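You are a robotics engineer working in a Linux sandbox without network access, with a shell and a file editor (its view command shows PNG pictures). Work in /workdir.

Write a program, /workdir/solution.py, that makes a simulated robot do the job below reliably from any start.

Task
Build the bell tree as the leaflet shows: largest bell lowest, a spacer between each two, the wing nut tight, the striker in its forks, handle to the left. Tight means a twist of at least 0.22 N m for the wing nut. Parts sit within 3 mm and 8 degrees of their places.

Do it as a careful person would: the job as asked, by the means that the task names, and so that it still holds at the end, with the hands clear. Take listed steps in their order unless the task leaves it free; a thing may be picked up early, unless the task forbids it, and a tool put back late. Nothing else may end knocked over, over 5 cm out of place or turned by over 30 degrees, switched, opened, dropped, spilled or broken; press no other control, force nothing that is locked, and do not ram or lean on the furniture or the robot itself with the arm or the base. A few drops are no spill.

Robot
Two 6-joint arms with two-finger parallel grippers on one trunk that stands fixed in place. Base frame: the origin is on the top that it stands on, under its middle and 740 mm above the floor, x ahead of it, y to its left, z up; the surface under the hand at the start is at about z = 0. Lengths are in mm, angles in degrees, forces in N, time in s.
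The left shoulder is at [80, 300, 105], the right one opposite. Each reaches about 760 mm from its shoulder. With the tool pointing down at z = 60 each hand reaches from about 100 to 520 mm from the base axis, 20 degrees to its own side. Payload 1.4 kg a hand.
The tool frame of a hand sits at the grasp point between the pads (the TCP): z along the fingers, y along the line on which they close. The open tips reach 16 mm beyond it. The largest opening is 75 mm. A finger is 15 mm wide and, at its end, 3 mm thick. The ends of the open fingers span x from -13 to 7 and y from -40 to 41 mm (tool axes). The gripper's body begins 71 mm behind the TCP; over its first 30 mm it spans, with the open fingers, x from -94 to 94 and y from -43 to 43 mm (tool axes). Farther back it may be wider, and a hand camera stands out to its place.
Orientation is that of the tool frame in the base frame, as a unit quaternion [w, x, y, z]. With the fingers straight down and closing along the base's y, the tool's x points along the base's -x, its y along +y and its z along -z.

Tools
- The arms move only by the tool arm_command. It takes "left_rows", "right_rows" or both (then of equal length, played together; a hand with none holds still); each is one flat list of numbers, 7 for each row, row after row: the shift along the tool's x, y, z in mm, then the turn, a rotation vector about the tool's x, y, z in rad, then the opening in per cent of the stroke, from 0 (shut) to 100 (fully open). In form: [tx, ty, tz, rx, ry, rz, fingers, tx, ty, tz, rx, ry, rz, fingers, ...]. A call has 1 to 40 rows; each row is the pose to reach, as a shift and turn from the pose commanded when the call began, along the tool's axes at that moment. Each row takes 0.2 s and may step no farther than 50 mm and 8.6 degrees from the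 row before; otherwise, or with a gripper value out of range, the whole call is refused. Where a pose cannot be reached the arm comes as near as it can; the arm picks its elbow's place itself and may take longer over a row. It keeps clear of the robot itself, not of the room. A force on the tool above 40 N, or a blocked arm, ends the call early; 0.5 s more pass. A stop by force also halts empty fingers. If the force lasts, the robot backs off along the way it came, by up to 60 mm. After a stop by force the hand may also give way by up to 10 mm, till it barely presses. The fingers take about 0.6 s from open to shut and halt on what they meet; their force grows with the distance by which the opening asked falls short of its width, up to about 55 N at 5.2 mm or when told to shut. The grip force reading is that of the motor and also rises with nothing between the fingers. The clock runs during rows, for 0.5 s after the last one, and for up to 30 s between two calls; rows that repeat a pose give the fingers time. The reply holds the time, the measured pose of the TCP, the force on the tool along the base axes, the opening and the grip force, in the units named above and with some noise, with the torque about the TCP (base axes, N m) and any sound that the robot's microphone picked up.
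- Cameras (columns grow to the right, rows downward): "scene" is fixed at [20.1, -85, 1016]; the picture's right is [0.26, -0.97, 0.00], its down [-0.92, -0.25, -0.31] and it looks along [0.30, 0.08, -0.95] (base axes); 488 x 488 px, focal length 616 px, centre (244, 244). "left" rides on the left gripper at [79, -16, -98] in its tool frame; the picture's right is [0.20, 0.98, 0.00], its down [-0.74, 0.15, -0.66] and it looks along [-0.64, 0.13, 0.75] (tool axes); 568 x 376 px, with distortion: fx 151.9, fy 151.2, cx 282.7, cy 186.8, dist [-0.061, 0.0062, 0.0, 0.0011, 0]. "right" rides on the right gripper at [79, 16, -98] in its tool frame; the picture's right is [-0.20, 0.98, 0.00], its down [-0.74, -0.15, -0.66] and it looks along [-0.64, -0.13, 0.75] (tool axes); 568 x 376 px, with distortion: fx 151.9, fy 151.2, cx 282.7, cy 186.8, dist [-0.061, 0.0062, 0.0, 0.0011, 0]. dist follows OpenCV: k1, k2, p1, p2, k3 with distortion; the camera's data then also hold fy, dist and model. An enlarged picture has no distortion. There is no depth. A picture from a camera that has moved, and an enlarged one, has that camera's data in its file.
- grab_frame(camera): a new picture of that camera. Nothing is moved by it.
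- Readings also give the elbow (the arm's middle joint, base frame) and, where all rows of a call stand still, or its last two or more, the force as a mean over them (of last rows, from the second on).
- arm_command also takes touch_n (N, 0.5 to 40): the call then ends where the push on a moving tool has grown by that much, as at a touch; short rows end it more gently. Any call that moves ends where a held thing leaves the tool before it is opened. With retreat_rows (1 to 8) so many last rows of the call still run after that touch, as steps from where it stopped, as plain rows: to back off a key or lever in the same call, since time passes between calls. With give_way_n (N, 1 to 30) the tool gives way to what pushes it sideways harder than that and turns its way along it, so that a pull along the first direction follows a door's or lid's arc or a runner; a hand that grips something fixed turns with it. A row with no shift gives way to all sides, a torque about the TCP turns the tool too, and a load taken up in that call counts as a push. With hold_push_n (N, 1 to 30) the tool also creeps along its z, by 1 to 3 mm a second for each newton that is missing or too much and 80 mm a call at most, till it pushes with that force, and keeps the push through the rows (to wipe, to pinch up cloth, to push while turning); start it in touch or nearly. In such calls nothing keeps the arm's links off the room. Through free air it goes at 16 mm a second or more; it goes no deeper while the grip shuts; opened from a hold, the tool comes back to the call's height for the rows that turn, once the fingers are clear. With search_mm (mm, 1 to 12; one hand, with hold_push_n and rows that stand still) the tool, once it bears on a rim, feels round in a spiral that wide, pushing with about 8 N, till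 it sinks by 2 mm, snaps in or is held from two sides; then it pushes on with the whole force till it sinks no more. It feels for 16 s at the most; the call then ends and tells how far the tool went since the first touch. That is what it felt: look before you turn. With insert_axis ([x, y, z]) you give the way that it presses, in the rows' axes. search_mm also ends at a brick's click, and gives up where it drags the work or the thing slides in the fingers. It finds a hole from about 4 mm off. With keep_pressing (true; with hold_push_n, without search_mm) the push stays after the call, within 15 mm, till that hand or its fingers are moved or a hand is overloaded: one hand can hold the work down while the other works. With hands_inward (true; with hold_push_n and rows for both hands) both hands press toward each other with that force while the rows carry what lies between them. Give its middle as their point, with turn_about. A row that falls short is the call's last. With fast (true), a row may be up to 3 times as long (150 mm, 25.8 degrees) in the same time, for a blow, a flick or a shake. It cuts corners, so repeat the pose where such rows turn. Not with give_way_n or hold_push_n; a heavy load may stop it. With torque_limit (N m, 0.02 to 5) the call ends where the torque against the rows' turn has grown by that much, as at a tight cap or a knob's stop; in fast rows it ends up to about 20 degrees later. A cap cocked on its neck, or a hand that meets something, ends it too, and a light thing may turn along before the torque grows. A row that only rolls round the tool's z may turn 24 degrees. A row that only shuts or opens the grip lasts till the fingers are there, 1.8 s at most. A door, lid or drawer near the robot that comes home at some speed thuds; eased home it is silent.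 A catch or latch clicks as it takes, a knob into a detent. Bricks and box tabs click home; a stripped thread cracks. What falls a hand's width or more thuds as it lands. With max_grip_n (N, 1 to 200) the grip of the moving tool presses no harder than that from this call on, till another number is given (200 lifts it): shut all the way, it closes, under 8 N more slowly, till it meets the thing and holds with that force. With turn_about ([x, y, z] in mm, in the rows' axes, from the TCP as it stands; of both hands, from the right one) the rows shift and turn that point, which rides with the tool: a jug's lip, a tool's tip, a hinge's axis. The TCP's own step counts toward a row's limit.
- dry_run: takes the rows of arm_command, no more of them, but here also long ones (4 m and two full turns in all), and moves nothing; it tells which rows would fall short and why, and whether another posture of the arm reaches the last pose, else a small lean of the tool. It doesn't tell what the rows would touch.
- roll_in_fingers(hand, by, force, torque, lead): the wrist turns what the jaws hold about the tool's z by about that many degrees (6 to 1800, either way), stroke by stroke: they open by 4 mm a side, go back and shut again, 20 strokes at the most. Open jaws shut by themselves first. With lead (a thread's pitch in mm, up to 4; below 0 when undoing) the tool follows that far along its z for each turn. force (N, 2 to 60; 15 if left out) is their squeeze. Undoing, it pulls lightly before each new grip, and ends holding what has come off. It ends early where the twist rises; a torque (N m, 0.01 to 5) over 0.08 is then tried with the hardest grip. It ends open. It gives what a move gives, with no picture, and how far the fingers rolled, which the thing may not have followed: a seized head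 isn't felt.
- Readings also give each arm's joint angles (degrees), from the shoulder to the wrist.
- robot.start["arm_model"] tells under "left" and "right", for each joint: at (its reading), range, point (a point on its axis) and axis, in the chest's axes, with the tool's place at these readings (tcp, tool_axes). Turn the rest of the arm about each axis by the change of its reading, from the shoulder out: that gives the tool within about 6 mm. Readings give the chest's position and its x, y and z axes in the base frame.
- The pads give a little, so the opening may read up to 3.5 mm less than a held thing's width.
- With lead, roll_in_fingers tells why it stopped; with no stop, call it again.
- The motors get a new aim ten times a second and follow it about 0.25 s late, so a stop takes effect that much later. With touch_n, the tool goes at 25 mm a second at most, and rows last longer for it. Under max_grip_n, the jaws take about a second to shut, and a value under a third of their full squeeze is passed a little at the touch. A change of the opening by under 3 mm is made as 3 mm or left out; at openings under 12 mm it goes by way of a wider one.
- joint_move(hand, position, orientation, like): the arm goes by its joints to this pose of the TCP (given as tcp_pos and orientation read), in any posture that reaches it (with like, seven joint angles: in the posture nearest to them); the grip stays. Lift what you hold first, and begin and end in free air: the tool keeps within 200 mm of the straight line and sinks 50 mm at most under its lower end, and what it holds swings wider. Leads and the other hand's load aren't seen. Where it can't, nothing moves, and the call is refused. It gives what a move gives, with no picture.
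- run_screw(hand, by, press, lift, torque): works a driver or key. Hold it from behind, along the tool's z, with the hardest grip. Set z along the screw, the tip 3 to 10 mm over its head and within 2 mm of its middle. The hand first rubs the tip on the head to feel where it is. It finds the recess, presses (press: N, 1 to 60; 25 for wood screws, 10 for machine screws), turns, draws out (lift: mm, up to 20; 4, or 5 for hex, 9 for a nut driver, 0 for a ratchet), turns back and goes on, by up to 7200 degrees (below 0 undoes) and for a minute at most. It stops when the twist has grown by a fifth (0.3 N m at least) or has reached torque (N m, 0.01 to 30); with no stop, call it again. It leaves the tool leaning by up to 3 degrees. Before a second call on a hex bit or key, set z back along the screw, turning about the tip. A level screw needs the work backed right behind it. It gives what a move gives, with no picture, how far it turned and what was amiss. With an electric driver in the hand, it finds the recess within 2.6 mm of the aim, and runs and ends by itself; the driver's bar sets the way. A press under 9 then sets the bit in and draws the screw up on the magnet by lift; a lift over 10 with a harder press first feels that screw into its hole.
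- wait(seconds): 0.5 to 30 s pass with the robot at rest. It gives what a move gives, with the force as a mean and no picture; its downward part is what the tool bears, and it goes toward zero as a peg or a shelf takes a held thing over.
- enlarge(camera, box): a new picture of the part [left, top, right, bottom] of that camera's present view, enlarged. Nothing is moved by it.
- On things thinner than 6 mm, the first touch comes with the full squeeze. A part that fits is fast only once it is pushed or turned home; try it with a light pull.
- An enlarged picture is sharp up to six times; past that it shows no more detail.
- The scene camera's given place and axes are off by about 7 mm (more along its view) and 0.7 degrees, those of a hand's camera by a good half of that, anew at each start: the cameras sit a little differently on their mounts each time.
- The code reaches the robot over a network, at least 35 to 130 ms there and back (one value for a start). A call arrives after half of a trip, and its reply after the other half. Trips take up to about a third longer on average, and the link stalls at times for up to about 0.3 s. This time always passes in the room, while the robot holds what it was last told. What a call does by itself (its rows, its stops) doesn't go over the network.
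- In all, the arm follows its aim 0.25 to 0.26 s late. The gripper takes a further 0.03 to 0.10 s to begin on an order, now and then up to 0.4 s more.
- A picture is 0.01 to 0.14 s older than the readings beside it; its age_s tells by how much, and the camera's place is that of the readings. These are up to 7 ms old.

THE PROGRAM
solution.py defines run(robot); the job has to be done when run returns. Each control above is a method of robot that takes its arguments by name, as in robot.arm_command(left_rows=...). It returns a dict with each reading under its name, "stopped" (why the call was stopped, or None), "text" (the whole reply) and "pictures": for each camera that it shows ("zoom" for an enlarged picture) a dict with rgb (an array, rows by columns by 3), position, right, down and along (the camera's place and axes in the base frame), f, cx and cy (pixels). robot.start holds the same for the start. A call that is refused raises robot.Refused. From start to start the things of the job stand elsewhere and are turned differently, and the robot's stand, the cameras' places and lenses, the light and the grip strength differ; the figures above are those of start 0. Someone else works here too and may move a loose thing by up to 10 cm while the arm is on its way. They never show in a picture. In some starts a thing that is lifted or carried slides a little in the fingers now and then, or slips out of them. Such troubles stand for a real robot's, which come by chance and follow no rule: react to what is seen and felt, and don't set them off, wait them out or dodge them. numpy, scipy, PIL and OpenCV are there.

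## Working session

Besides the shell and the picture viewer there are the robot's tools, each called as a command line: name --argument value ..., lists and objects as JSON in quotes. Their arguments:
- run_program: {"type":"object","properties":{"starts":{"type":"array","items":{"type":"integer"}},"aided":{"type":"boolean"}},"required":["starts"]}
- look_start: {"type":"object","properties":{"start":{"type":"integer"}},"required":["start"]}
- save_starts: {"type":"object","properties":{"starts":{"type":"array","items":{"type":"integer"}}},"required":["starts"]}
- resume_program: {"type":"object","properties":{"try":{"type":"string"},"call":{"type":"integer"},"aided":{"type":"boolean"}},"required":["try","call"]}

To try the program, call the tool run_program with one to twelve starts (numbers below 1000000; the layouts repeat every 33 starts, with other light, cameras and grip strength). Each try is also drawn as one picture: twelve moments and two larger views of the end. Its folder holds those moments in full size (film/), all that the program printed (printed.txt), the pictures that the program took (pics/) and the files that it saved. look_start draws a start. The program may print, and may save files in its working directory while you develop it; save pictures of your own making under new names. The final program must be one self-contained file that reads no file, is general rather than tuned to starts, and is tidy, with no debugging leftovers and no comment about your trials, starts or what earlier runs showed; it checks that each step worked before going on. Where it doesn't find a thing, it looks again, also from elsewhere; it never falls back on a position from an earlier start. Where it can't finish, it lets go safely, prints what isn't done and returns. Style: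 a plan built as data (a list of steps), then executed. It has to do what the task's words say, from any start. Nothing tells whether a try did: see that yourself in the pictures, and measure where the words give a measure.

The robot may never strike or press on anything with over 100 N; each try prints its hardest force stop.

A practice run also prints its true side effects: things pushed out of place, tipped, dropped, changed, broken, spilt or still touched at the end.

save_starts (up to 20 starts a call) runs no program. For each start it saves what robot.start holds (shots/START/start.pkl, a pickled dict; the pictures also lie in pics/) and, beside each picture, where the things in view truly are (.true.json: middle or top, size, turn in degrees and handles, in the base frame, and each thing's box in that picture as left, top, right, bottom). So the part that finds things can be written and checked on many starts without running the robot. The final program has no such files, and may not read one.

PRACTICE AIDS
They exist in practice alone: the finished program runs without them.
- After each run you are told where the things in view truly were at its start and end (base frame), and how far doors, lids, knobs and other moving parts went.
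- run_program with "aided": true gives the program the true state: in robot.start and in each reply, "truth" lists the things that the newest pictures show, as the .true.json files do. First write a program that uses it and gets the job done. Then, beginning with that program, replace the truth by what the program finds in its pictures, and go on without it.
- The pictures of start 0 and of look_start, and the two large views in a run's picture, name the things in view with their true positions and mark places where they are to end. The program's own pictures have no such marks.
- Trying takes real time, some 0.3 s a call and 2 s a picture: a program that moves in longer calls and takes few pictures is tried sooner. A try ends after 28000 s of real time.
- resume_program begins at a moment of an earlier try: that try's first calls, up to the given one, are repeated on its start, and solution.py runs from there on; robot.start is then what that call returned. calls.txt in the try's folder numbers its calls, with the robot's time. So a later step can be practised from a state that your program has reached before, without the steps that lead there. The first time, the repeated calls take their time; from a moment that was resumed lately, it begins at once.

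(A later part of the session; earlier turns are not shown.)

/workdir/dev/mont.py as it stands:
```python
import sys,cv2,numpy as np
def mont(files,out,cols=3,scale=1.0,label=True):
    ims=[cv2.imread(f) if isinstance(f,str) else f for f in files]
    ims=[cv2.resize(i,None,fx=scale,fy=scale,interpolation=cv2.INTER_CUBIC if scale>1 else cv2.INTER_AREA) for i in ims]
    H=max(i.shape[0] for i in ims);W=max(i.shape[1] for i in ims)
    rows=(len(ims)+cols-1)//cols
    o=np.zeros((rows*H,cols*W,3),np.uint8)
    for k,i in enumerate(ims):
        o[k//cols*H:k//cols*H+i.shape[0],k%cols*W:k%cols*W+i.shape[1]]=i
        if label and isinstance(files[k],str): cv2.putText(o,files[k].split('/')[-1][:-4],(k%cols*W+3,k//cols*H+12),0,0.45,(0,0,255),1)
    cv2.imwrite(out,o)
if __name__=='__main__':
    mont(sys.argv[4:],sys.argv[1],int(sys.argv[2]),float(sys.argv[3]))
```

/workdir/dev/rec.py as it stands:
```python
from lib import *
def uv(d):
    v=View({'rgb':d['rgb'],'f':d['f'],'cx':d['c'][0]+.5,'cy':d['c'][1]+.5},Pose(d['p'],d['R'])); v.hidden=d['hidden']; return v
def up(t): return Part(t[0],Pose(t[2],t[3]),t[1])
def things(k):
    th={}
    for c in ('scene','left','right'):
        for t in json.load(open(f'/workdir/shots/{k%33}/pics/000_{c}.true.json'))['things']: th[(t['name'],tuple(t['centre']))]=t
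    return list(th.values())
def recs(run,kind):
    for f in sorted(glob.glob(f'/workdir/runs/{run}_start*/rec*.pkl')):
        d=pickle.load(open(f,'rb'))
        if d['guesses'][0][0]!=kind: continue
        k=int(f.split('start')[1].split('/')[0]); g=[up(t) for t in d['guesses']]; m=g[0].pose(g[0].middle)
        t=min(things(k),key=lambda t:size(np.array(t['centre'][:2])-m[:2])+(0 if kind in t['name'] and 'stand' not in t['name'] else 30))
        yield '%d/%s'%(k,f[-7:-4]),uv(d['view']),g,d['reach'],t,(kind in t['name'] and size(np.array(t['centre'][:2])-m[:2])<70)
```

```bash
cd /workdir; for a in "276 270 300" "278 342 372" "278 414 440" "293 1346 1370"; do set -- $a; echo "== $1"; awk -v a=$2 -v b=$3 '$1>=a && $1<=b' runs/060_start$1/log.txt | cut -c1-150 | head -34; done
```

```text
== 276
270 367s  move z28 off [-0.5 -0.5 -1.8] 0.5 deg op 38.00 F [ 0.5 -2.4 -0.8]
271 367s  refit spacer moved [ 0.7  0.4 -0.4] turn [-0.2  0.4 -0. ] 1.00/76
272 368s  move z11 off [-1.   1.5 -1.4] 0.9 deg op 38.00 F [-1.1  0.2  1.1]
273 368s  refit spacer moved [ 1.2  1.4 -0.4] turn [ 0.   0.1 -0. ] 0.99/75
277 372s  move z4 off [ 0.3 -0.  -0.2] 0.4 deg op 38.00 F [ 0.3  0.2 -1.4]
279 376s  STOP stopped in row 5 (left hand): the held thing left the tool; the commanded pose is now the 
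279 376s    AT <[195.4  95.4  61.9] y180 t145> q [ 70.1 -13.5 131.8  47.6 121.1  65.4] F [ 1.2  0.6 -1.4] op 0.00
279 376s TROUBLE in take the left hand was stopped 1.00/76 0.99/75
279 376s FAILED the left hand was stopped
279 376s > recover
288 392s > scan left
290 392s  inspect -> spacer<[206.   89.2  -0.9] y-0 t0> 1.00/47 
290 392s scan -> view  
290 392s SURVEY 1 missing [] stand <[249.  -59.8   0. ] y-67 t0>
290 392s > take spacer<[373.3  63.2  -0.7] y0 t0> left lean 30 turned 290 bank 0 short 0 at [0.  0.  4.5]
292 415s   inspect -> spacer<[374.7  62.1   2. ] y0 t1> 1.00/73 
292 415s  confirm left spacer<[374.7  62.1   2. ] y0 t1> -> True  
293 416s  move z28 off [1.5 1.2 0.8] 0.3 deg op 38.00 F [-1.3 -0.4  1.6]
294 416s  refit spacer moved [-0.3 -0.  -0.2] turn [-0.3 -0.2 -0. ] 1.00/78
295 418s  move z12 off [ 0.1  0.6 -0.9] 0.2 deg op 38.00 F [-0.3 -0.3  2. ]
296 418s  refit spacer moved [-0.1 -0.  -0.3] turn [ 0.2  0.1 -0. ] 0.96/75
298 420s  move z5 off [-0.6  0.3 -0.4] 0.2 deg op 38.00 F [ 0.2 -0.5  3.1]
300 423s  move z50 off [ 2.2  2.3 -0.5] 0.3 deg op 17.50 F [ 0.3  0.3 -1. ]
== 278
342 453s > take spacer<[ 197.2 -118.3    1.2] y-0 t0> right lean 30 turned 0 bank 0 short 0 at [0.  0.  4.5]
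344 470s   inspect -> spacer<[ 195.7 -116.4    1.7] y0 t1> 1.00/79 
344 470s  confirm right spacer<[ 195.7 -116.4    1.7] y0 t1> -> True  
345 472s  move z28 off [ 0.8  1.5 -1. ] 0.4 deg op 37.70 F [1.8 0.  1.2]
346 472s  refit spacer moved [ 0.   0.2 -0.5] turn [-0.   0.2  0. ] 1.00/83
347 473s  move z11 off [-0.2 -0.4  0.5] 0.1 deg op 37.70 F [ 0.4 -0.6  1. ]
348 473s  refit spacer moved [-0.1 -0.5 -0. ] turn [-0.   0.7  0. ] 0.99/83
350 476s  move z5 off [ 0.   0.3 -0.1] 0.4 deg op 37.70 F [0.9 2.5 0.3]
352 479s  STOP stopped in row 5 (right hand): the held thing left the tool; the commanded pose is now the
352 479s    AT <[ 191.1 -117.2   63.9] y180 t150> q [ 63.2 -16.5 133.7  50.2 117.8  57.2] F [-0.3  0.7 -1.5] op 0.00
352 479s TROUBLE in take the right hand was stopped 1.00/83 0.99/83
352 479s FAILED the right hand was stopped
352 479s > recover
362 497s > scan left
364 497s  inspect -> spacer<[ 210.6 -107.3    0.1] y-0 t0> 1.00/41 
364 497s scan -> view  
364 497s SURVEY 1 missing [] stand <[ 394.4 -123.4    0. ] y23 t0>
367 497s > take spacer<[ 77.5 -55.2  -1.2] y-0 t0> right lean 35 turned 140 bank 0 short 0 at [0.  0.  4.5]
== 278
415 584s  move z49 off [ 2.  -0.4  0.9] 0.3 deg op 37.70 F [0.4 0.1 1.8]
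416 584s  refit bell moved [-0.8  0.3  0.5] turn [ 0.1 -0.   0. ] 0.95/183
417 585s  move z33 off [ 1.8 -1.1  0.8] 0.3 deg op 37.70 F [ 1.  -0.1  0.8]
418 585s  refit bell moved [-0.5 -0.5 -0.4] turn [-0.2  0.   0. ] 0.96/198
422 590s  move z27 off [ 0.4 -0.1 -0.5] 0.2 deg op 37.70 F [ 0.2  0.4 -0.7]
424 593s  STOP stopped in row 5 (right hand): the held thing left the tool; the commanded pose is now the
424 593s    AT <[364.2  91.   76.5] y-130 t146> q [52.  30.9 80.3 36.6 92.1 -1. ] F [-0.9 -1.  -1.6] op 0.00
424 593s TROUBLE in take the right hand was stopped 0.95/183 0.96/198
424 593s FAILED the right hand was stopped
424 593s > recover
434 612s > scan left
436 612s  inspect -> 72 mm bell<[370.3  93.5  -1.1] y0 t0> 0.97/133 
436 612s scan -> view  
436 612s SURVEY 1 missing [] stand <[ 394.6 -124.3    0. ] y23 t0>
436 612s > take 72 mm bell<[370.3  93.5  -1.1] y0 t0> right lean 35 turned 110 bank 0 short 0 at [ 0.   0.  24.5]
== 293
1346 1878s   inspect -> striker<[ 442.9 -403.5   10.6] y-43 t0> 0.96/108 
1346 1878s  confirm right striker<[ 442.9 -403.5   10.6] y-43 t0> -> True  
1347 1880s  move z28 off [-1.  -0.4  0.8] 0.4 deg op 34.40 F [-0.7  0.4  1.5]
1348 1880s  refit striker moved [-0.2  1.5 -0.2] turn [0.1 0.1 0.2] 0.94/109
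1349 1882s  move z12 off [-0.3 -0.7 -1.1] 0.0 deg op 34.40 F [ 0.7 -0.4  0.4]
1350 1882s  refit striker moved [-0.4  1.   0. ] turn [0.2 0.2 0.1] 0.92/109
1354 1886s  move z6 off [-0.2  0.  -0. ] 0.2 deg op 34.40 F [-2.4  0.4 -0.5]
1356 1889s  STOP stopped in row 5 (right hand): the held thing left the tool; the commanded pose is now the
1356 1889s    AT <[ 383.6 -347.3   65.8] y137 t175> q [-13.2  13.9 101.5  55.9  90.9  33. ] F [ 0.5  0.  -1.9] op 0.00
1356 1889s TROUBLE in take the right hand was stopped 0.94/109 0.92/109
1356 1889s FAILED the right hand was stopped
1356 1889s > recover
1365 1902s > scan right
1367 1902s  inspect -> striker<[ 447.8 -402.1   10.1] y-44 t1> 0.85/107 
1367 1902s scan -> view  
1367 1902s SURVEY 1 missing [] stand <[406.8 -62.4   0. ] y-144 t0>
1367 1902s > take striker<[ 447.8 -402.1   10.1] y-44 t1> right lean 35 turned 0 bank 0 short 0 at [15.  0.  0.]
1369 1908s   inspect -> striker<[ 445.9 -395.6   15.5] y-44 t2> 0.72/102 
1369 1908s  confirm right striker<[ 445.9 -395.6   15.5] y-44 t2> -> True  
1370 1910s  move z35 off [-0.7 -0.6 -0.7] 0.4 deg op 23.90 F [-0.6 -0.3  2.7]
```

```bash
cd /workdir; cat dev/tnear.py; ls runs/060_start297 | grep -E "^d12(32|97)"; python3 dev/mont.py /tmp/m.png 3 0.8 runs/060_start297/d1232*.jpg runs/060_start297/d1230*.jpg runs/060_start297/d1297*.jpg; for d in runs/05[79]_start* runs/060_start*; do [ -f $d/log.txt ] && grep -H "sight_near -> None" $d/log.txt | cut -c6-90; done
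```

```text
from rec import *
def nears(runs,felt=True):
    for run in runs:
        for f in sorted(glob.glob(f'/workdir/runs/{run}_start*/near*.pkl')):
            d=pickle.load(open(f,'rb'))
            if felt!=('felt' in d): continue
            st=Stand(Pose(*d['stand'])); st.stack=[Part(k,Pose(),w) for k,w in d['stack']]
            yield f.split('start')[1].replace('/near',':')[:-4],[uv(v) for v in d['views']],st,d
if __name__=='__main__':
    E=[]; ims=[]
    for name,views,st,d in nears(sys.argv[1].split(',')):
        f=fit_near(views,st); e=rot_z(-d['heading'])@(d['felt']-f.pose(ROD_TIP)); E.append(e)
        print('%-8s %-11s %s%d'%(name,d['part'],d['hand'][0],d['lean']),e[:2].round(1),'%.2f'%f.support,turn_of(f.pose.R@st.pose.R.T).round(1),(f.pose(ROD_TIP)-st.pose(ROD_TIP)).round(1))
        if name in sys.argv[2:]: ims+=[draw(v,st.shape(),f.pose,1.5) for v in views]
    print('mean',np.mean(E,0),'sd',np.std(E,0))
    if ims: cv2.imwrite('/tmp/m.png',np.vstack([np.hstack(ims[i:i+2]) for i in range(0,len(ims),2)]))
d1232_352_sight_near.jpg
d1232_353_sight_near.jpg
d1297_372_sight_near.jpg
d1297_373_sight_near.jpg
057_start201/log.txt:1039 1511s   sight_near -> None 0.55/183 0.53/382 
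057_start211/log.txt:1071 1576s  sight_near -> None 0.51/140 0.48/293 
057_start211/log.txt:1080 1587s   sight_near -> None 0.52/323 0.52/323 
057_start223/log.txt:467 662s  sight_near -> None 0.00/0 0.00/0 
057_start223/log.txt:1075 1643s   sight_near -> None 0.83/199 0.61/229 
060_start266/log.txt:1120 1766s sight_near -> None 0.62/139 0.59/306 
060_start276/log.txt:804 1110s   sight_near -> None 0.85/181 0.60/190 
060_start276/log.txt:958 1440s   sight_near -> None 0.86/204 0.61/215 
060_start276/log.txt:1022 1578s   sight_near -> None 0.82/199 0.61/227 
060_start295/log.txt:912 1164s   sight_near -> None 0.82/203 0.62/225 
060_start295/log.txt:983 1305s   sight_near -> None 0.81/199 0.60/222 
060_start295/log.txt:1002 1350s   sight_near -> None 0.82/201 0.62/230 
060_start295/log.txt:1062 1482s   sight_near -> None 0.81/194 0.60/224 
060_start295/log.txt:1072 1503s   sight_near -> None 0.83/175 0.59/201 
060_start295/log.txt:1088 1533s   sight_near -> None 0.80/201 0.60/229 
060_start295/log.txt:1100 1555s   sight_near -> None 0.82/175 0.59/207 
060_start295/log.txt:1110 1577s   sight_near -> None 0.82/194 0.60/225 
060_start297/log.txt:1232 1766s sight_near -> None 0.58/205 0.52/421 
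060_start297/log.txt:1245 1792s sight_near -> None 0.59/204 0.52/412 
060_start297/log.txt:1258 1816s sight_near -> None 0.59/205 0.53/417 
060_start297/log.txt:1271 1839s sight_near -> None 0.59/202 0.51/407 
060_start297/log.txt:1285 1865s sight_near -> None 0.58/203 0.52/415 
```

View /tmp/m.png

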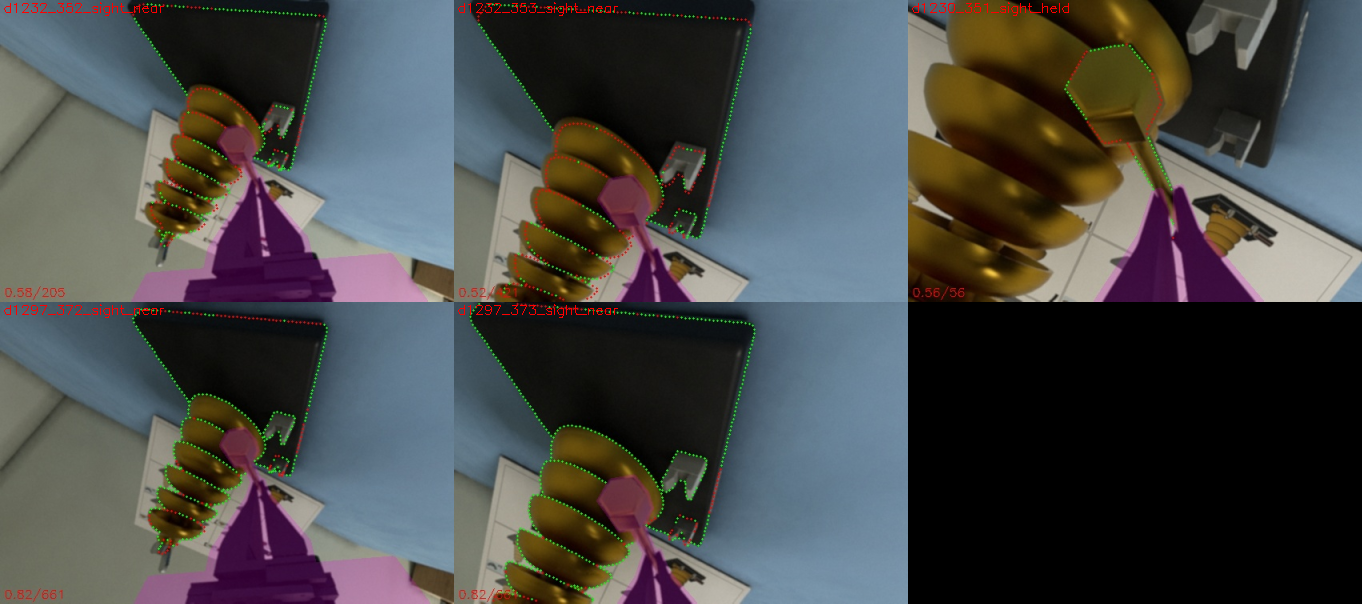

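```bash
cd /workdir; wc -l src/*.py; cat dev/build.sh; cat src/i_bench.py
```

```text
   114 src/a_geom.py
    52 src/b_kin.py
   154 src/c_shapes.py
   226 src/d_vision.py
   268 src/e_arm.py
   145 src/f_plan.py
   114 src/g_things.py
   167 src/h_find.py
   451 src/i_bench.py
   285 src/j_ways.py
   487 src/k_job.py
    46 src/z_run.py
  2509 total
#!/bin/bash
# build.sh [final]: concatenate the sources into solution.py
cd /workdir
python3 - "$1" <<'P'
import glob,sys,re
s='\n\n\n'.join(open(f).read().strip('\n') for f in sorted(glob.glob('src/*.py')))+'\n'
if sys.argv[1]!='final':
    s=s.replace('= Job(robot)','= new_job(robot)')
    s+='\n\n# ==== development hooks\nimport sys, time, pickle, os\nnp.set_printoptions(precision=1, suppress=True, linewidth=200)\n'+open('dev/hooks.py').read().replace("exec(open('/workdir/dev/watch.py').read())",open('dev/watch.py').read())
if sys.argv[1]=='x': s+=open('dev/extra.py').read()
open('solution.py','w').write(s); compile(s,'solution.py','exec'); print(s.count('\n'),'lines')
P


# ---------------------------------------------------------------- the bench: what is where, and the way there

KIT = [('bell', width) for width in BELL_WIDTHS] + [('spacer', 0)] * 5 + [('nut', 0), ('striker', 0)]
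ROD_TIP = ROD + Z * ROD_TOP
STAND_MARKS = np.vstack([block((-85, 85), (-68, 68), [7]), block([0], [ROD[1]], (60, 120, ROD_TOP))])


def adjust(sightings):
    """Fit the arms' errors to their sightings (arm, readings, pose from the tool) of the stand.

    Gives the errors by arm, the stand's pose and the worst misfit.
    """
    arms, mark = list(dict.fromkeys(arm for arm, _, _ in sightings)), ROD + Z * 120
    homes = {arm: Pose([380, 290 * SIDE[arm.hand], 80], DOWN) for arm in arms}

    def unpack(x):
        return dict(zip(arms, np.split(x[3:], len(arms)))), Pose([*x[:2], 0], rot_z(x[2]))

    def misses(x):
        (errors, stand), out = unpack(x), []
        for arm, q, seen in sightings:
            found = true_pose(arm.hand, q, errors[arm]) @ seen
            out += [(found(mark) - stand(mark)) / 1.2, turn_of(found.R @ stand.R.T) / 0.3]
        for arm, home in homes.items():
            at_home = true_pose(arm.hand, joints_for(arm.hand, home), errors[arm])
            out += [errors[arm] / ERROR_SIZES, (at_home.p - home.p) / 4]
        return np.concatenate(out)

    arm, q, seen = sightings[-1]
    last = arm.place(q) @ seen
    result = least_squares(misses, np.concatenate([last.p[:2], [last.yaw], *(arm.errors for arm in arms)]))
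    return *unpack(result.x), np.abs(result.fun[:6 * len(sightings)]).max()


class Bench:
    def __init__(self, robot):
        self.robot = robot
        self.arms = [Arm(robot, hand) for hand in SIDE]
        self.posts = [p for arm in self.arms for p in (arm.pose.p, arm_base(arm.hand))]
        self.table = np.zeros((0, 3))
        self.leaflet, self.stand, self.parts, self.fitted = None, None, [], []
        self.random = np.random.RandomState(0)

    def other(self, arm):
        return next(other for other in self.arms if other is not arm)

    def solids(self, but=None, rod=True):
        solids = self.stand.solids(rod) if self.stand else [solid(Pose(), (400, 0), (900, 900), (0, ROD_TOP))]
        solids += leaflet_solids(self.leaflet) if self.leaflet else []
        return solids + [body for part in self.parts + self.fitted
                         if part is not but and part not in self.stand.stack for body in part.solids()]

    def fence(self):
        """The outline of the table that was seen, and of a margin round the robot and the things of the job."""
        margin = (np.array(self.posts)[:, None] + lathe([(120, 0)], 16)).reshape(-1, 3)
        return cv2.convexHull(np.float32(np.vstack([margin, self.table]))[:, :2].copy())[:, 0]

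    def space(self, arm, opening=None, but=None, load=(), other=None, rod=True):
        opening = max(arm.opening, arm.asked_opening) if opening is None else opening
        return Space(arm, other or self.other(arm), self.solids(but, rod), self.fence(), opening, load)

    @contextlib.contextmanager
    def supposing(self, arm, part, pose):
        """Plan for a while as if an arm had set a part down at a pose."""
        before, part.pose, arm.part = (part.pose, arm.part), pose, None
        try:
            yield
        finally:
            part.pose, arm.part = before

    def travel(self, arm, pose, within=None):
        pose = arm.within_reach(pose)
        goal = arm.solve(pose)
        load = carried(arm.held, arm.part.balls()) if arm.part else ()
        space, route = self.space(arm, load=load), None
        for margin in (22, 18, 14, 10) if joint_room(goal) > 0 else ():
            route = route or space.route(goal, margin, self.random)
        if route is None:
            raise Trouble(f'the {arm.hand} arm finds no clear way')
        if not arm.follow([q for q in route[:-1] for _ in range(2)] + route[-1:], hold=2):
            raise Trouble(f'the {arm.hand} arm was stopped on its way')
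        if within:
            arm.settle(pose, within)

    def park(self, arm):
        if not is_parked(arm):
            self.travel(arm, parking(arm))

    def look(self, arm, points, margin=1.15):
        view = arm.look(points, margin)
        return hide_robot(view, self.arms, view.depth(points).max())

    def overview(self, arm):
        return hide_robot(arm.picture(), self.arms)

    def clarity(self, arm, sees, pose, points):
        """How well the camera would show some points from a pose of the hand, from 0 to 1."""
        eye = pose(arm.mount.p)
        distance = np.linalg.norm(points - eye, axis=1)
        clear = sees(pose.inverse()(points)) & (eye[2] - points[:, 2] > 0.45 * distance * (points[:, 2] < 40))
        if self.leaflet:
            line = points[:, None] + (eye - points[:, None]) * np.array([0.1, 0.25, 0.45, 0.7])[:, None]
            clear &= gaps_to(np.array(leaflet_solids(self.leaflet)), line).min((1, 2)) > 0
        for part in self.stand.stack[::2]:
            share = (part.pose.p[2] + 4 - points[:, 2:]) / (eye[2] - points[:, 2:])
            crossing = points + share * (eye - points) - part.pose.p
            clear &= (share[:, 0] < 0) | (np.linalg.norm(crossing, axis=1) > part.width / 2 + 3)
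        return clear * np.clip(1.6 - distance / 400, 0, 1)

    def vantage(self, arm, points, weights=None, used=(), across=None):
        """A pose from which the camera shows the points well and that is unlike those used, and its merit.

        across is a direction along which the camera should not look.
        """
        weights = np.ones(len(points)) if weights is None else weights
        weights = weights / weights.sum()
        space, sees, best = self.space(arm, other=parked(self.other(arm))), arm.sight(arm.opening), (None, 0.0)
        for target in points[self.random.choice(len(points), 400, p=weights)]:
            heading = bearing(target - arm_base(arm.hand)) + self.random.normal(0, 45)
            back, aside, height, lean = self.random.uniform([-40, -60, 110, 0], [260, 60, 300, 45])
            pose = Pose([*target[:2], height] - rot_z(heading) @ [back, aside, 0], aim(heading, lean))
            q = arm.solve(pose)
            if joint_room(q) > 4 and space.leeway(q) > (25 if arm.calibrated else 50):
                novelty = min([size(q - before) for before in used] + [45]) / 45
                merit = self.clarity(arm, sees, pose, points) @ weights * (0.5 + 0.5 * novelty)
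                merit *= 1 if across is None else 1 - (unit(pose(arm.mount.p) - points.mean(0)) @ across) ** 2
                best = max(best, (pose, merit), key=lambda choice: choice[1])
        return best

    def view_from(self, arm, points, used, across=None):
        pose, merit = self.vantage(arm, points, used=used, across=across)
        if merit < 0.15:
            raise Trouble(f'the {arm.hand} camera gets no view of the stand')
        self.park(self.other(arm))
        self.travel(arm, pose)
        used.append(arm.q)

    def raise_hands(self):
        for arm in self.arms:
            if arm.pose.p[2] < 220:
                path = arm.line(arm.pose, arm.pose.shifted(30 * Z)) or [arm.q]
                arm.follow(path + [path[-1] - [0, 28, 0, 0, 0, 0]])
            if not arm.follow([arm.solve(parking(arm))], hold=2):
                raise Trouble(f'the {arm.hand} arm does not come up')
            arm.grip(STROKE)

    def find_leaflet(self, views):
        """Set the leaflet's pose from pictures of the hands and a new one of the scene."""
        shape = self.robot.start['pictures']['scene']['rgb'].shape
        scene = self.robot.enlarge(camera='scene', box=[0, 0, *shape[1::-1]])['pictures']['zoom']
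        self.leaflet = guess_leaflet([hide_robot(View(scene), self.arms), *views]) or self.leaflet
        self.posts += list(self.leaflet(block((-210, 210), [-20], [0]))) if self.leaflet else []

    def fit_stand(self, arm, guesses, doubt):
        """The stand as an arm's camera shows it near one of some poses, or None."""
        view = self.look(arm, np.vstack([pose(STAND_MARKS) for pose in guesses]), 1.1 + doubt / 100)
        if arm.part:
            hide_part(view, arm.load(), 4)
        best = fit_far(view, self.stand or Stand(Pose()), guesses, doubt)
        return best if min(best.support, best.evenness) > 0.66 and best.count > 60 and best.pose.tilt < 12 else None

    def sight_stand(self, arm):
        """The stand's pose as an arm sees it, where it was or anywhere in view; None if it is not seen."""
        fit = None
        for doubt in (10, 30) if arm.calibrated else (20, 60):
            fit = fit or self.stand and self.fit_stand(arm, [self.stand.pose], doubt)
        guess = None if fit else guess_stand(self.overview(arm))
        if guess:
            fit = self.fit_stand(arm, [guess @ Pose(R=rot_z(yaw)) for yaw in (-4, 4, 176, 184)], 20)
        if not fit:
            return None
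        self.stand = self.stand or Stand(Pose())
        self.posts += list(fit.pose(STAND_MARKS[:4]))
        return self.stand.note(fit.pose)

    def find_stand(self):
        self.find_leaflet([self.overview(arm) for arm in self.arms])
        for inward, arm in itertools.product((30, 0, 55, -12), self.arms):
            pose = parking(arm).turned(rot_z(-inward * SIDE[arm.hand]), arm_base(arm.hand))
            if self.space(arm).room_at(pose) > 30:
                self.travel(arm, pose)
                if self.leaflet is None:
                    self.find_leaflet([self.overview(arm)])
                found = self.sight_stand(arm)
                if found:
                    return
                self.park(arm)
        raise Trouble('the stand is not found')

    def learn(self, sightings):
        """Take on the arms' errors and the stand's pose from those of some sightings that agree, and give these.

        One sighting that fits badly is left out; a gross misfit means that the stand was moved before the last.
        """
        misfit = adjust(sightings)[2]
        if misfit > 15:
            sightings = sightings[-1:]
        elif misfit > 4:
            sightings = min(itertools.combinations(sightings, len(sightings) - 1), key=lambda fewer: adjust(fewer)[2])
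        errors, self.stand.pose, _ = adjust(sightings)
        for arm in errors:
            arm.errors = errors[arm]
        return list(sightings)

    def calibrate(self, arm):
        """Learn where an arm's camera and fingers truly are, from its fingertips and five views of the stand."""
        sightings, used, tips = [], [], False
        while len(sightings) < 5 and len(used) < 11:
            self.view_from(arm, self.stand.pose(STAND_MARKS), used)
            tips = tips or arm.find_fingertips()
            seen = tips and self.sight_stand(arm)
            if seen:
                sightings = self.learn(sightings + [(arm, arm.q, arm.pose.inverse() @ seen)])
        arm.calibrated = len(sightings) >= 4
        return sightings * arm.calibrated

    def calibrate_arms(self):
        sightings, places = [], []
        for arm in sorted(self.arms, key=lambda arm: -size(arm_base(arm.hand) - self.stand.pose.p)):
            with contextlib.suppress(Trouble):
                sightings += self.calibrate(arm)
                places += [self.stand.pose] * arm.calibrated
        if not places:
            raise Trouble('neither camera shows the stand well enough')
        if len(places) == 2 and pose_gap(*places) < 22 and adjust(sightings)[2] < 6:
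            self.learn(sightings)

    def workers(self):
        return [arm for arm in self.arms if arm.calibrated]

    def inspect(self, arm, guesses, doubt):
        """Which of some guessed parts an arm's camera shows, up to doubt mm from its place, or None."""
        first = guesses[0]
        around = block(*[(-doubt, doubt)] * 2, [0])
        points = np.vstack([part.pose(part.points[::9]) for part in guesses])
        view = self.look(arm, (points[:, None] + around).reshape(-1, 3))
        distance = size(first.pose(first.middle) - view.pose.p)
        for part in self.parts + self.fitted:
            if size(part.pose.p - first.pose.p) > 25 and size(part.pose(part.middle) - view.pose.p) < distance:
                view.hide(part.pose(part.points))
        return recognise(view, guesses, doubt)

    def sight_held(self, arm):
        """Set a held part's pose in the hand by a picture; tells whether the picture shows it."""
        view = self.look(arm, arm.load().world(), 1.3)
        view.pose = arm.mount
        fit = refit_closely(view, arm.part.at(arm.held), (2.5, 0.5, 2.5, 1.5, 5, 1.5), arm.grasp.point)
        if fit.support > 0.6:
            arm.held = fit.pose
        return fit.support > 0.6

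    def sight_near(self, arm, points):
        """The stand's pose as an arm sees it from near by, with a close look at some points of it; or None."""
        pose = self.stand.pose
        views = [self.look(arm, pose(STAND_MARKS), 1.2), self.look(arm, pose(points), 1.4)]
        for view in views if arm.part else []:
            hide_part(view, arm.load(), 3)
        fit = fit_near(views, self.stand)
        return self.stand.note(fit.pose) if fit.support >= 0.62 and fit.count >= 50 else None

    def sight_fitted(self, arm, part, places, slack, support=0.55):
        """The pose at which an arm sees a part that should be near one of some places in the stand's frame; or None."""
        points = np.vstack([place(part.points) for place in places])
        stand = self.sight_near(arm, points) or self.sight_stand(arm)
        if stand is None:
            return None
        view = self.look(arm, stand(points), 1.3)
        view.pose = stand.inverse() @ view.pose
        if part.kind == 'striker' and view.pose.p[1] > FORK_Y:
            for piece in self.stand.shape():
                if piece.layer > 1:
                    view.hide(piece.points)
        plain = copy.copy(part)
        plain.shape = [Piece(piece.points, 'any' if part.kind == 'bell' else piece.edge)
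                       for piece in part.shape if piece.layer == 0]
        fit, place = max(((refit(view, plain.at(place), slack, part.middle), place) for place in places),
                         key=lambda pair: pair[0].support)
        near = size(fit.pose(part.middle) - place(part.middle)) < 1.5 * max(slack[:3]) + 0.5
        return stand @ fit.pose if fit.support > support and fit.count > 20 and near else None

    def missing(self):
        kit = list(KIT)
        for part in self.parts + self.fitted:
            if (part.kind, part.width) in kit:
                kit.remove((part.kind, part.width))
        return kit

    def scan(self, arm):
        """Add to the known parts the missing ones that an arm's camera shows."""
        view = self.overview(arm)
        self.table = np.vstack([self.table, table_points(view)])
        for piece in self.stand.shape():
            view.hide(self.stand.pose(piece.points), 3)
        if self.leaflet:
            view.hide(self.leaflet(LEAFLET_CORNERS), 1)
        for kind in ('bell', 'striker', 'spacer', 'nut'):
            for part in self.parts + self.fitted:
                view.hide(part.pose(part.points), 3)
            for guesses in guess_parts(view, kind)[:8 if kind != 'nut' else 4] if kind in dict(self.missing()) else []:
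                part = self.inspect(arm, guesses, 12) if kind in dict(self.missing()) else None
                if part and all(size(part.pose(part.middle) - known.pose(known.middle)) > 17 for known in self.parts):
                    self.parts = [known for known in self.parts if kind == 'spacer' or str(known) != str(part)] + [part]
                    self.posts += [part.pose(end) for end in (part.points.min(0), part.points.max(0))]
        return view

    def survey(self, near=None, enough=None):
        """Look about from one place after another till no part is missing, beginning near a point."""
        enough = enough or (lambda: not self.missing())
        cells = block(np.arange(80, 800, 40), np.arange(-620, 540, 40), [0])
        cells = cells[np.min([np.linalg.norm(cells - arm_base(hand), axis=1) for hand in SIDE], 0) < 760]
        if self.leaflet:
            local = self.leaflet.inverse()(cells)
            cells = cells[local[:, 1] < np.where(np.abs(local[:, 0]) < 220, 0, 130)]
        distance = np.linalg.norm(cells - (self.stand.pose.p if near is None else near), axis=1)
        weights = np.exp(-(distance / (380 if near is None else 120)) ** 2) + 0.01
        views, used = [], {arm: [] for arm in self.arms}
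        while not enough() and len(views) < 14:
            arm, (pose, _) = max(((arm, self.vantage(arm, cells, weights, used[arm])) for arm in self.workers()),
                                 key=lambda choice: choice[1][1])
            if pose is None:
                break
            self.park(self.other(arm))
            self.travel(arm, pose)
            used[arm].append(arm.q)
            views.append(self.scan(arm))
            weights = weights * (1 - 0.92 * self.clarity(arm, arm.sight(arm.opening), arm.pose, cells))
        return views

    def find_parts(self):
        self.find_leaflet(self.survey())


def parking(arm):
    return Pose(arm_base(arm.hand) + [210, 0, 165], aim(0, 30))


def is_parked(arm):
    return pose_gap(arm.pose, parking(arm)) < 40


def parked(arm):
    """The arm as it will stand when it is out of the way."""
    ghost = copy.copy(arm)
    ghost.q = arm.solve(parking(arm))
    return ghost


def fit_far(view, stand, guesses, doubt):
    """Fit the stand by its plate first, and once more by all but its plate, whose shadow may mislead."""
    def fit(pieces, pose, reaches):
        return fit_outline([view], pieces, pose, [doubt] * 3 + [min(doubt / 6, 5)] * 3, anchor=20 * Z, reaches=reaches)

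    shape, fits = stand.shape(), []
    for guess in guesses:
        pose = slide_outline(view, shape[:1], guess, doubt * view.f / max(view.depth(guess.p), 100))
        pose = fit([piece for piece in shape if piece.layer < 3], pose, (12, 8, 6, 4, 3)).pose
        fits.append(fit(shape, pose, (6, 4, 3, 2, 2)))
        fits.append(fit(shape, fit(shape[1:], fits[-1].pose, (8, 5, 3)).pose, (3, 2, 2)))
    return max(fits, key=lambda fit: fit.evenness * fit.count)


def fit_near(views, stand):
    pose, shape = stand.pose, stand.shape()
    slack, anchor = (6, 6, 6, 0.7, 0.7, 2), ROD + 90 * Z
    start = slide_outline(views[0], shape, pose, 12 * views[0].f / size(pose(anchor) - views[0].pose.p))
    rough = fit_outline(views[:1], shape, Pose(start(anchor) - pose.R @ anchor, pose.R), slack, pose, anchor, (9, 6, 4, 3))
    return fit_outline(views, shape, rough.pose, slack, pose, anchor, (8, 5, 3, 2, 2))


def hide_part(view, part, margin=2):
    for piece in part.shape:
        view.hide(part.pose(piece.points), margin)


def coarse_copy(view, part):
    span = size(np.ptp(view.project(part.world()), axis=0))
    return view.shrunk(max(span / (110 if part.kind in ('nut', 'spacer') else 250), 1))


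def refit(view, part, slack, anchor):
    """Fit a part that is known to be near its pose."""
    rough = fit_outline([coarse_copy(view, part)], part.shape, part.pose, slack, anchor=anchor, reaches=(12, 8, 5, 3, 2.5))
    return fit_outline([view], part.shape, rough.pose, slack, part.pose, anchor, reaches=(5, 3, 2, 2))


def refit_closely(view, part, slack, anchor):
    """Refit a part that the hand is at.

    The striker's shadow and the nut's mirroring faces make false edges, so their fits are begun at several poses.
    The nut's fit is only half believed in distance.
    """
    def best(poses, *others):
        return max([*others, *(refit(view, part.at(pose), slack, anchor) for pose in poses)], key=lambda fit: fit.support)

    if part.kind == 'striker':
        fit = best([part.pose], fit_outline([view], part.shape, part.pose, slack, anchor=anchor, reaches=(5, 3, 2, 2)))
        lower = [part.pose @ Pose([0, aside * slack[1], -0.75 * slack[2]]) for aside in (-0.5, 0, 0.5)]
        return fit if fit.support > 0.85 else best(lower, fit)
    if part.kind != 'nut':
        return refit(view, part, slack, anchor)
    ray = unit(part.pose(anchor) - view.pose.p)
    turned = best(part.pose @ Pose(R=rot_z(yaw)) for yaw in (0, 7, -7, 14, -14))
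    fit = best(turned.pose.shifted(farther * ray) for farther in (0, 3, -3))
    fit.pose = fit.pose.shifted(ray * (ray @ (part.pose(anchor) - fit.pose(anchor))) / 2)
    return fit


def fit_resting(view, coarse, part, doubt):
    """Fit a part that rests on the table up to doubt mm from its place, first in a coarser copy of the view."""
    middle, eye = part.pose(part.middle), view.pose.p
    outer = [piece for piece in part.shape if piece.layer == 0]
    start, reaches = part.pose, (4, 3, 2)
    if doubt:
        slid = slide_outline(coarse, outer, part.pose, doubt * coarse.f / view.depth(middle))(part.middle)
        start = part.pose.shifted(eye + (slid - eye) * (middle - eye)[2] / min((slid - eye)[2], -1.0) - middle)
        reaches = (14, 9, 6, 4, 2.5)
    rough = fit_outline([coarse], part.shape, start, resting_slack(part), anchor=part.middle, reaches=reaches)
    return fit_outline([view], part.shape, rough.pose, resting_slack(part), start, part.middle, reaches=(5, 3, 2, 2))


def resting_slack(part):
    tilt = 0.7 if part.upright else 3.0
    return 8, 8, 4, tilt, tilt, 0.01 if part.upright and part.kind in ('bell', 'spacer') else 15.0


def recognise(view, guesses, doubt):
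    """The guessed part whose outline a picture shows best, at its fitted pose; None if it shows none."""
    first, known = guesses[0], len(guesses) == 1
    coarse = coarse_copy(view, first)
    if known:
        guesses = [first.at(first.pose.shifted(height * Z)) for height in (0, 6, -6)]
    nuts = guess_nut(view, first.pose(first.middle), doubt + 6) if first.kind == 'nut' else []
    best, best_merit = None, 0.0
    for part in nuts + guesses:
        fit = fit_resting(view, coarse, part, 0 if part in nuts else doubt)
        whole = view.within(view.project(fit.pose(part.points))).mean()
        pieces = [fit.shares.get(piece, 0) for piece in part.shape if piece.layer == 0][:1 if part.kind == 'bell' else 3]
        lifted = abs(fit.pose(part.middle)[2] - part.pose(part.middle)[2])
        if known and part.kind == 'striker':
            whole, pieces, lifted = min(whole / 0.4, 1), sorted(pieces)[1:], lifted / 2
        merit = (fit.support + np.mean(pieces)) / 2 * min(fit.count / 25, 1) * whole - lifted / 80
        if merit > best_merit:
            best, best_merit = part.at(fit.pose), merit
        if merit > 0.9:
            break
    if best_merit < 0.66:
        return None
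    wings_swapped = best.kind == 'nut' and best.pose.R[:, 0] @ first.pose.R[:, 0] < 0
    return best.at(best.pose @ Pose(R=rot_z(180))) if wings_swapped else best
```

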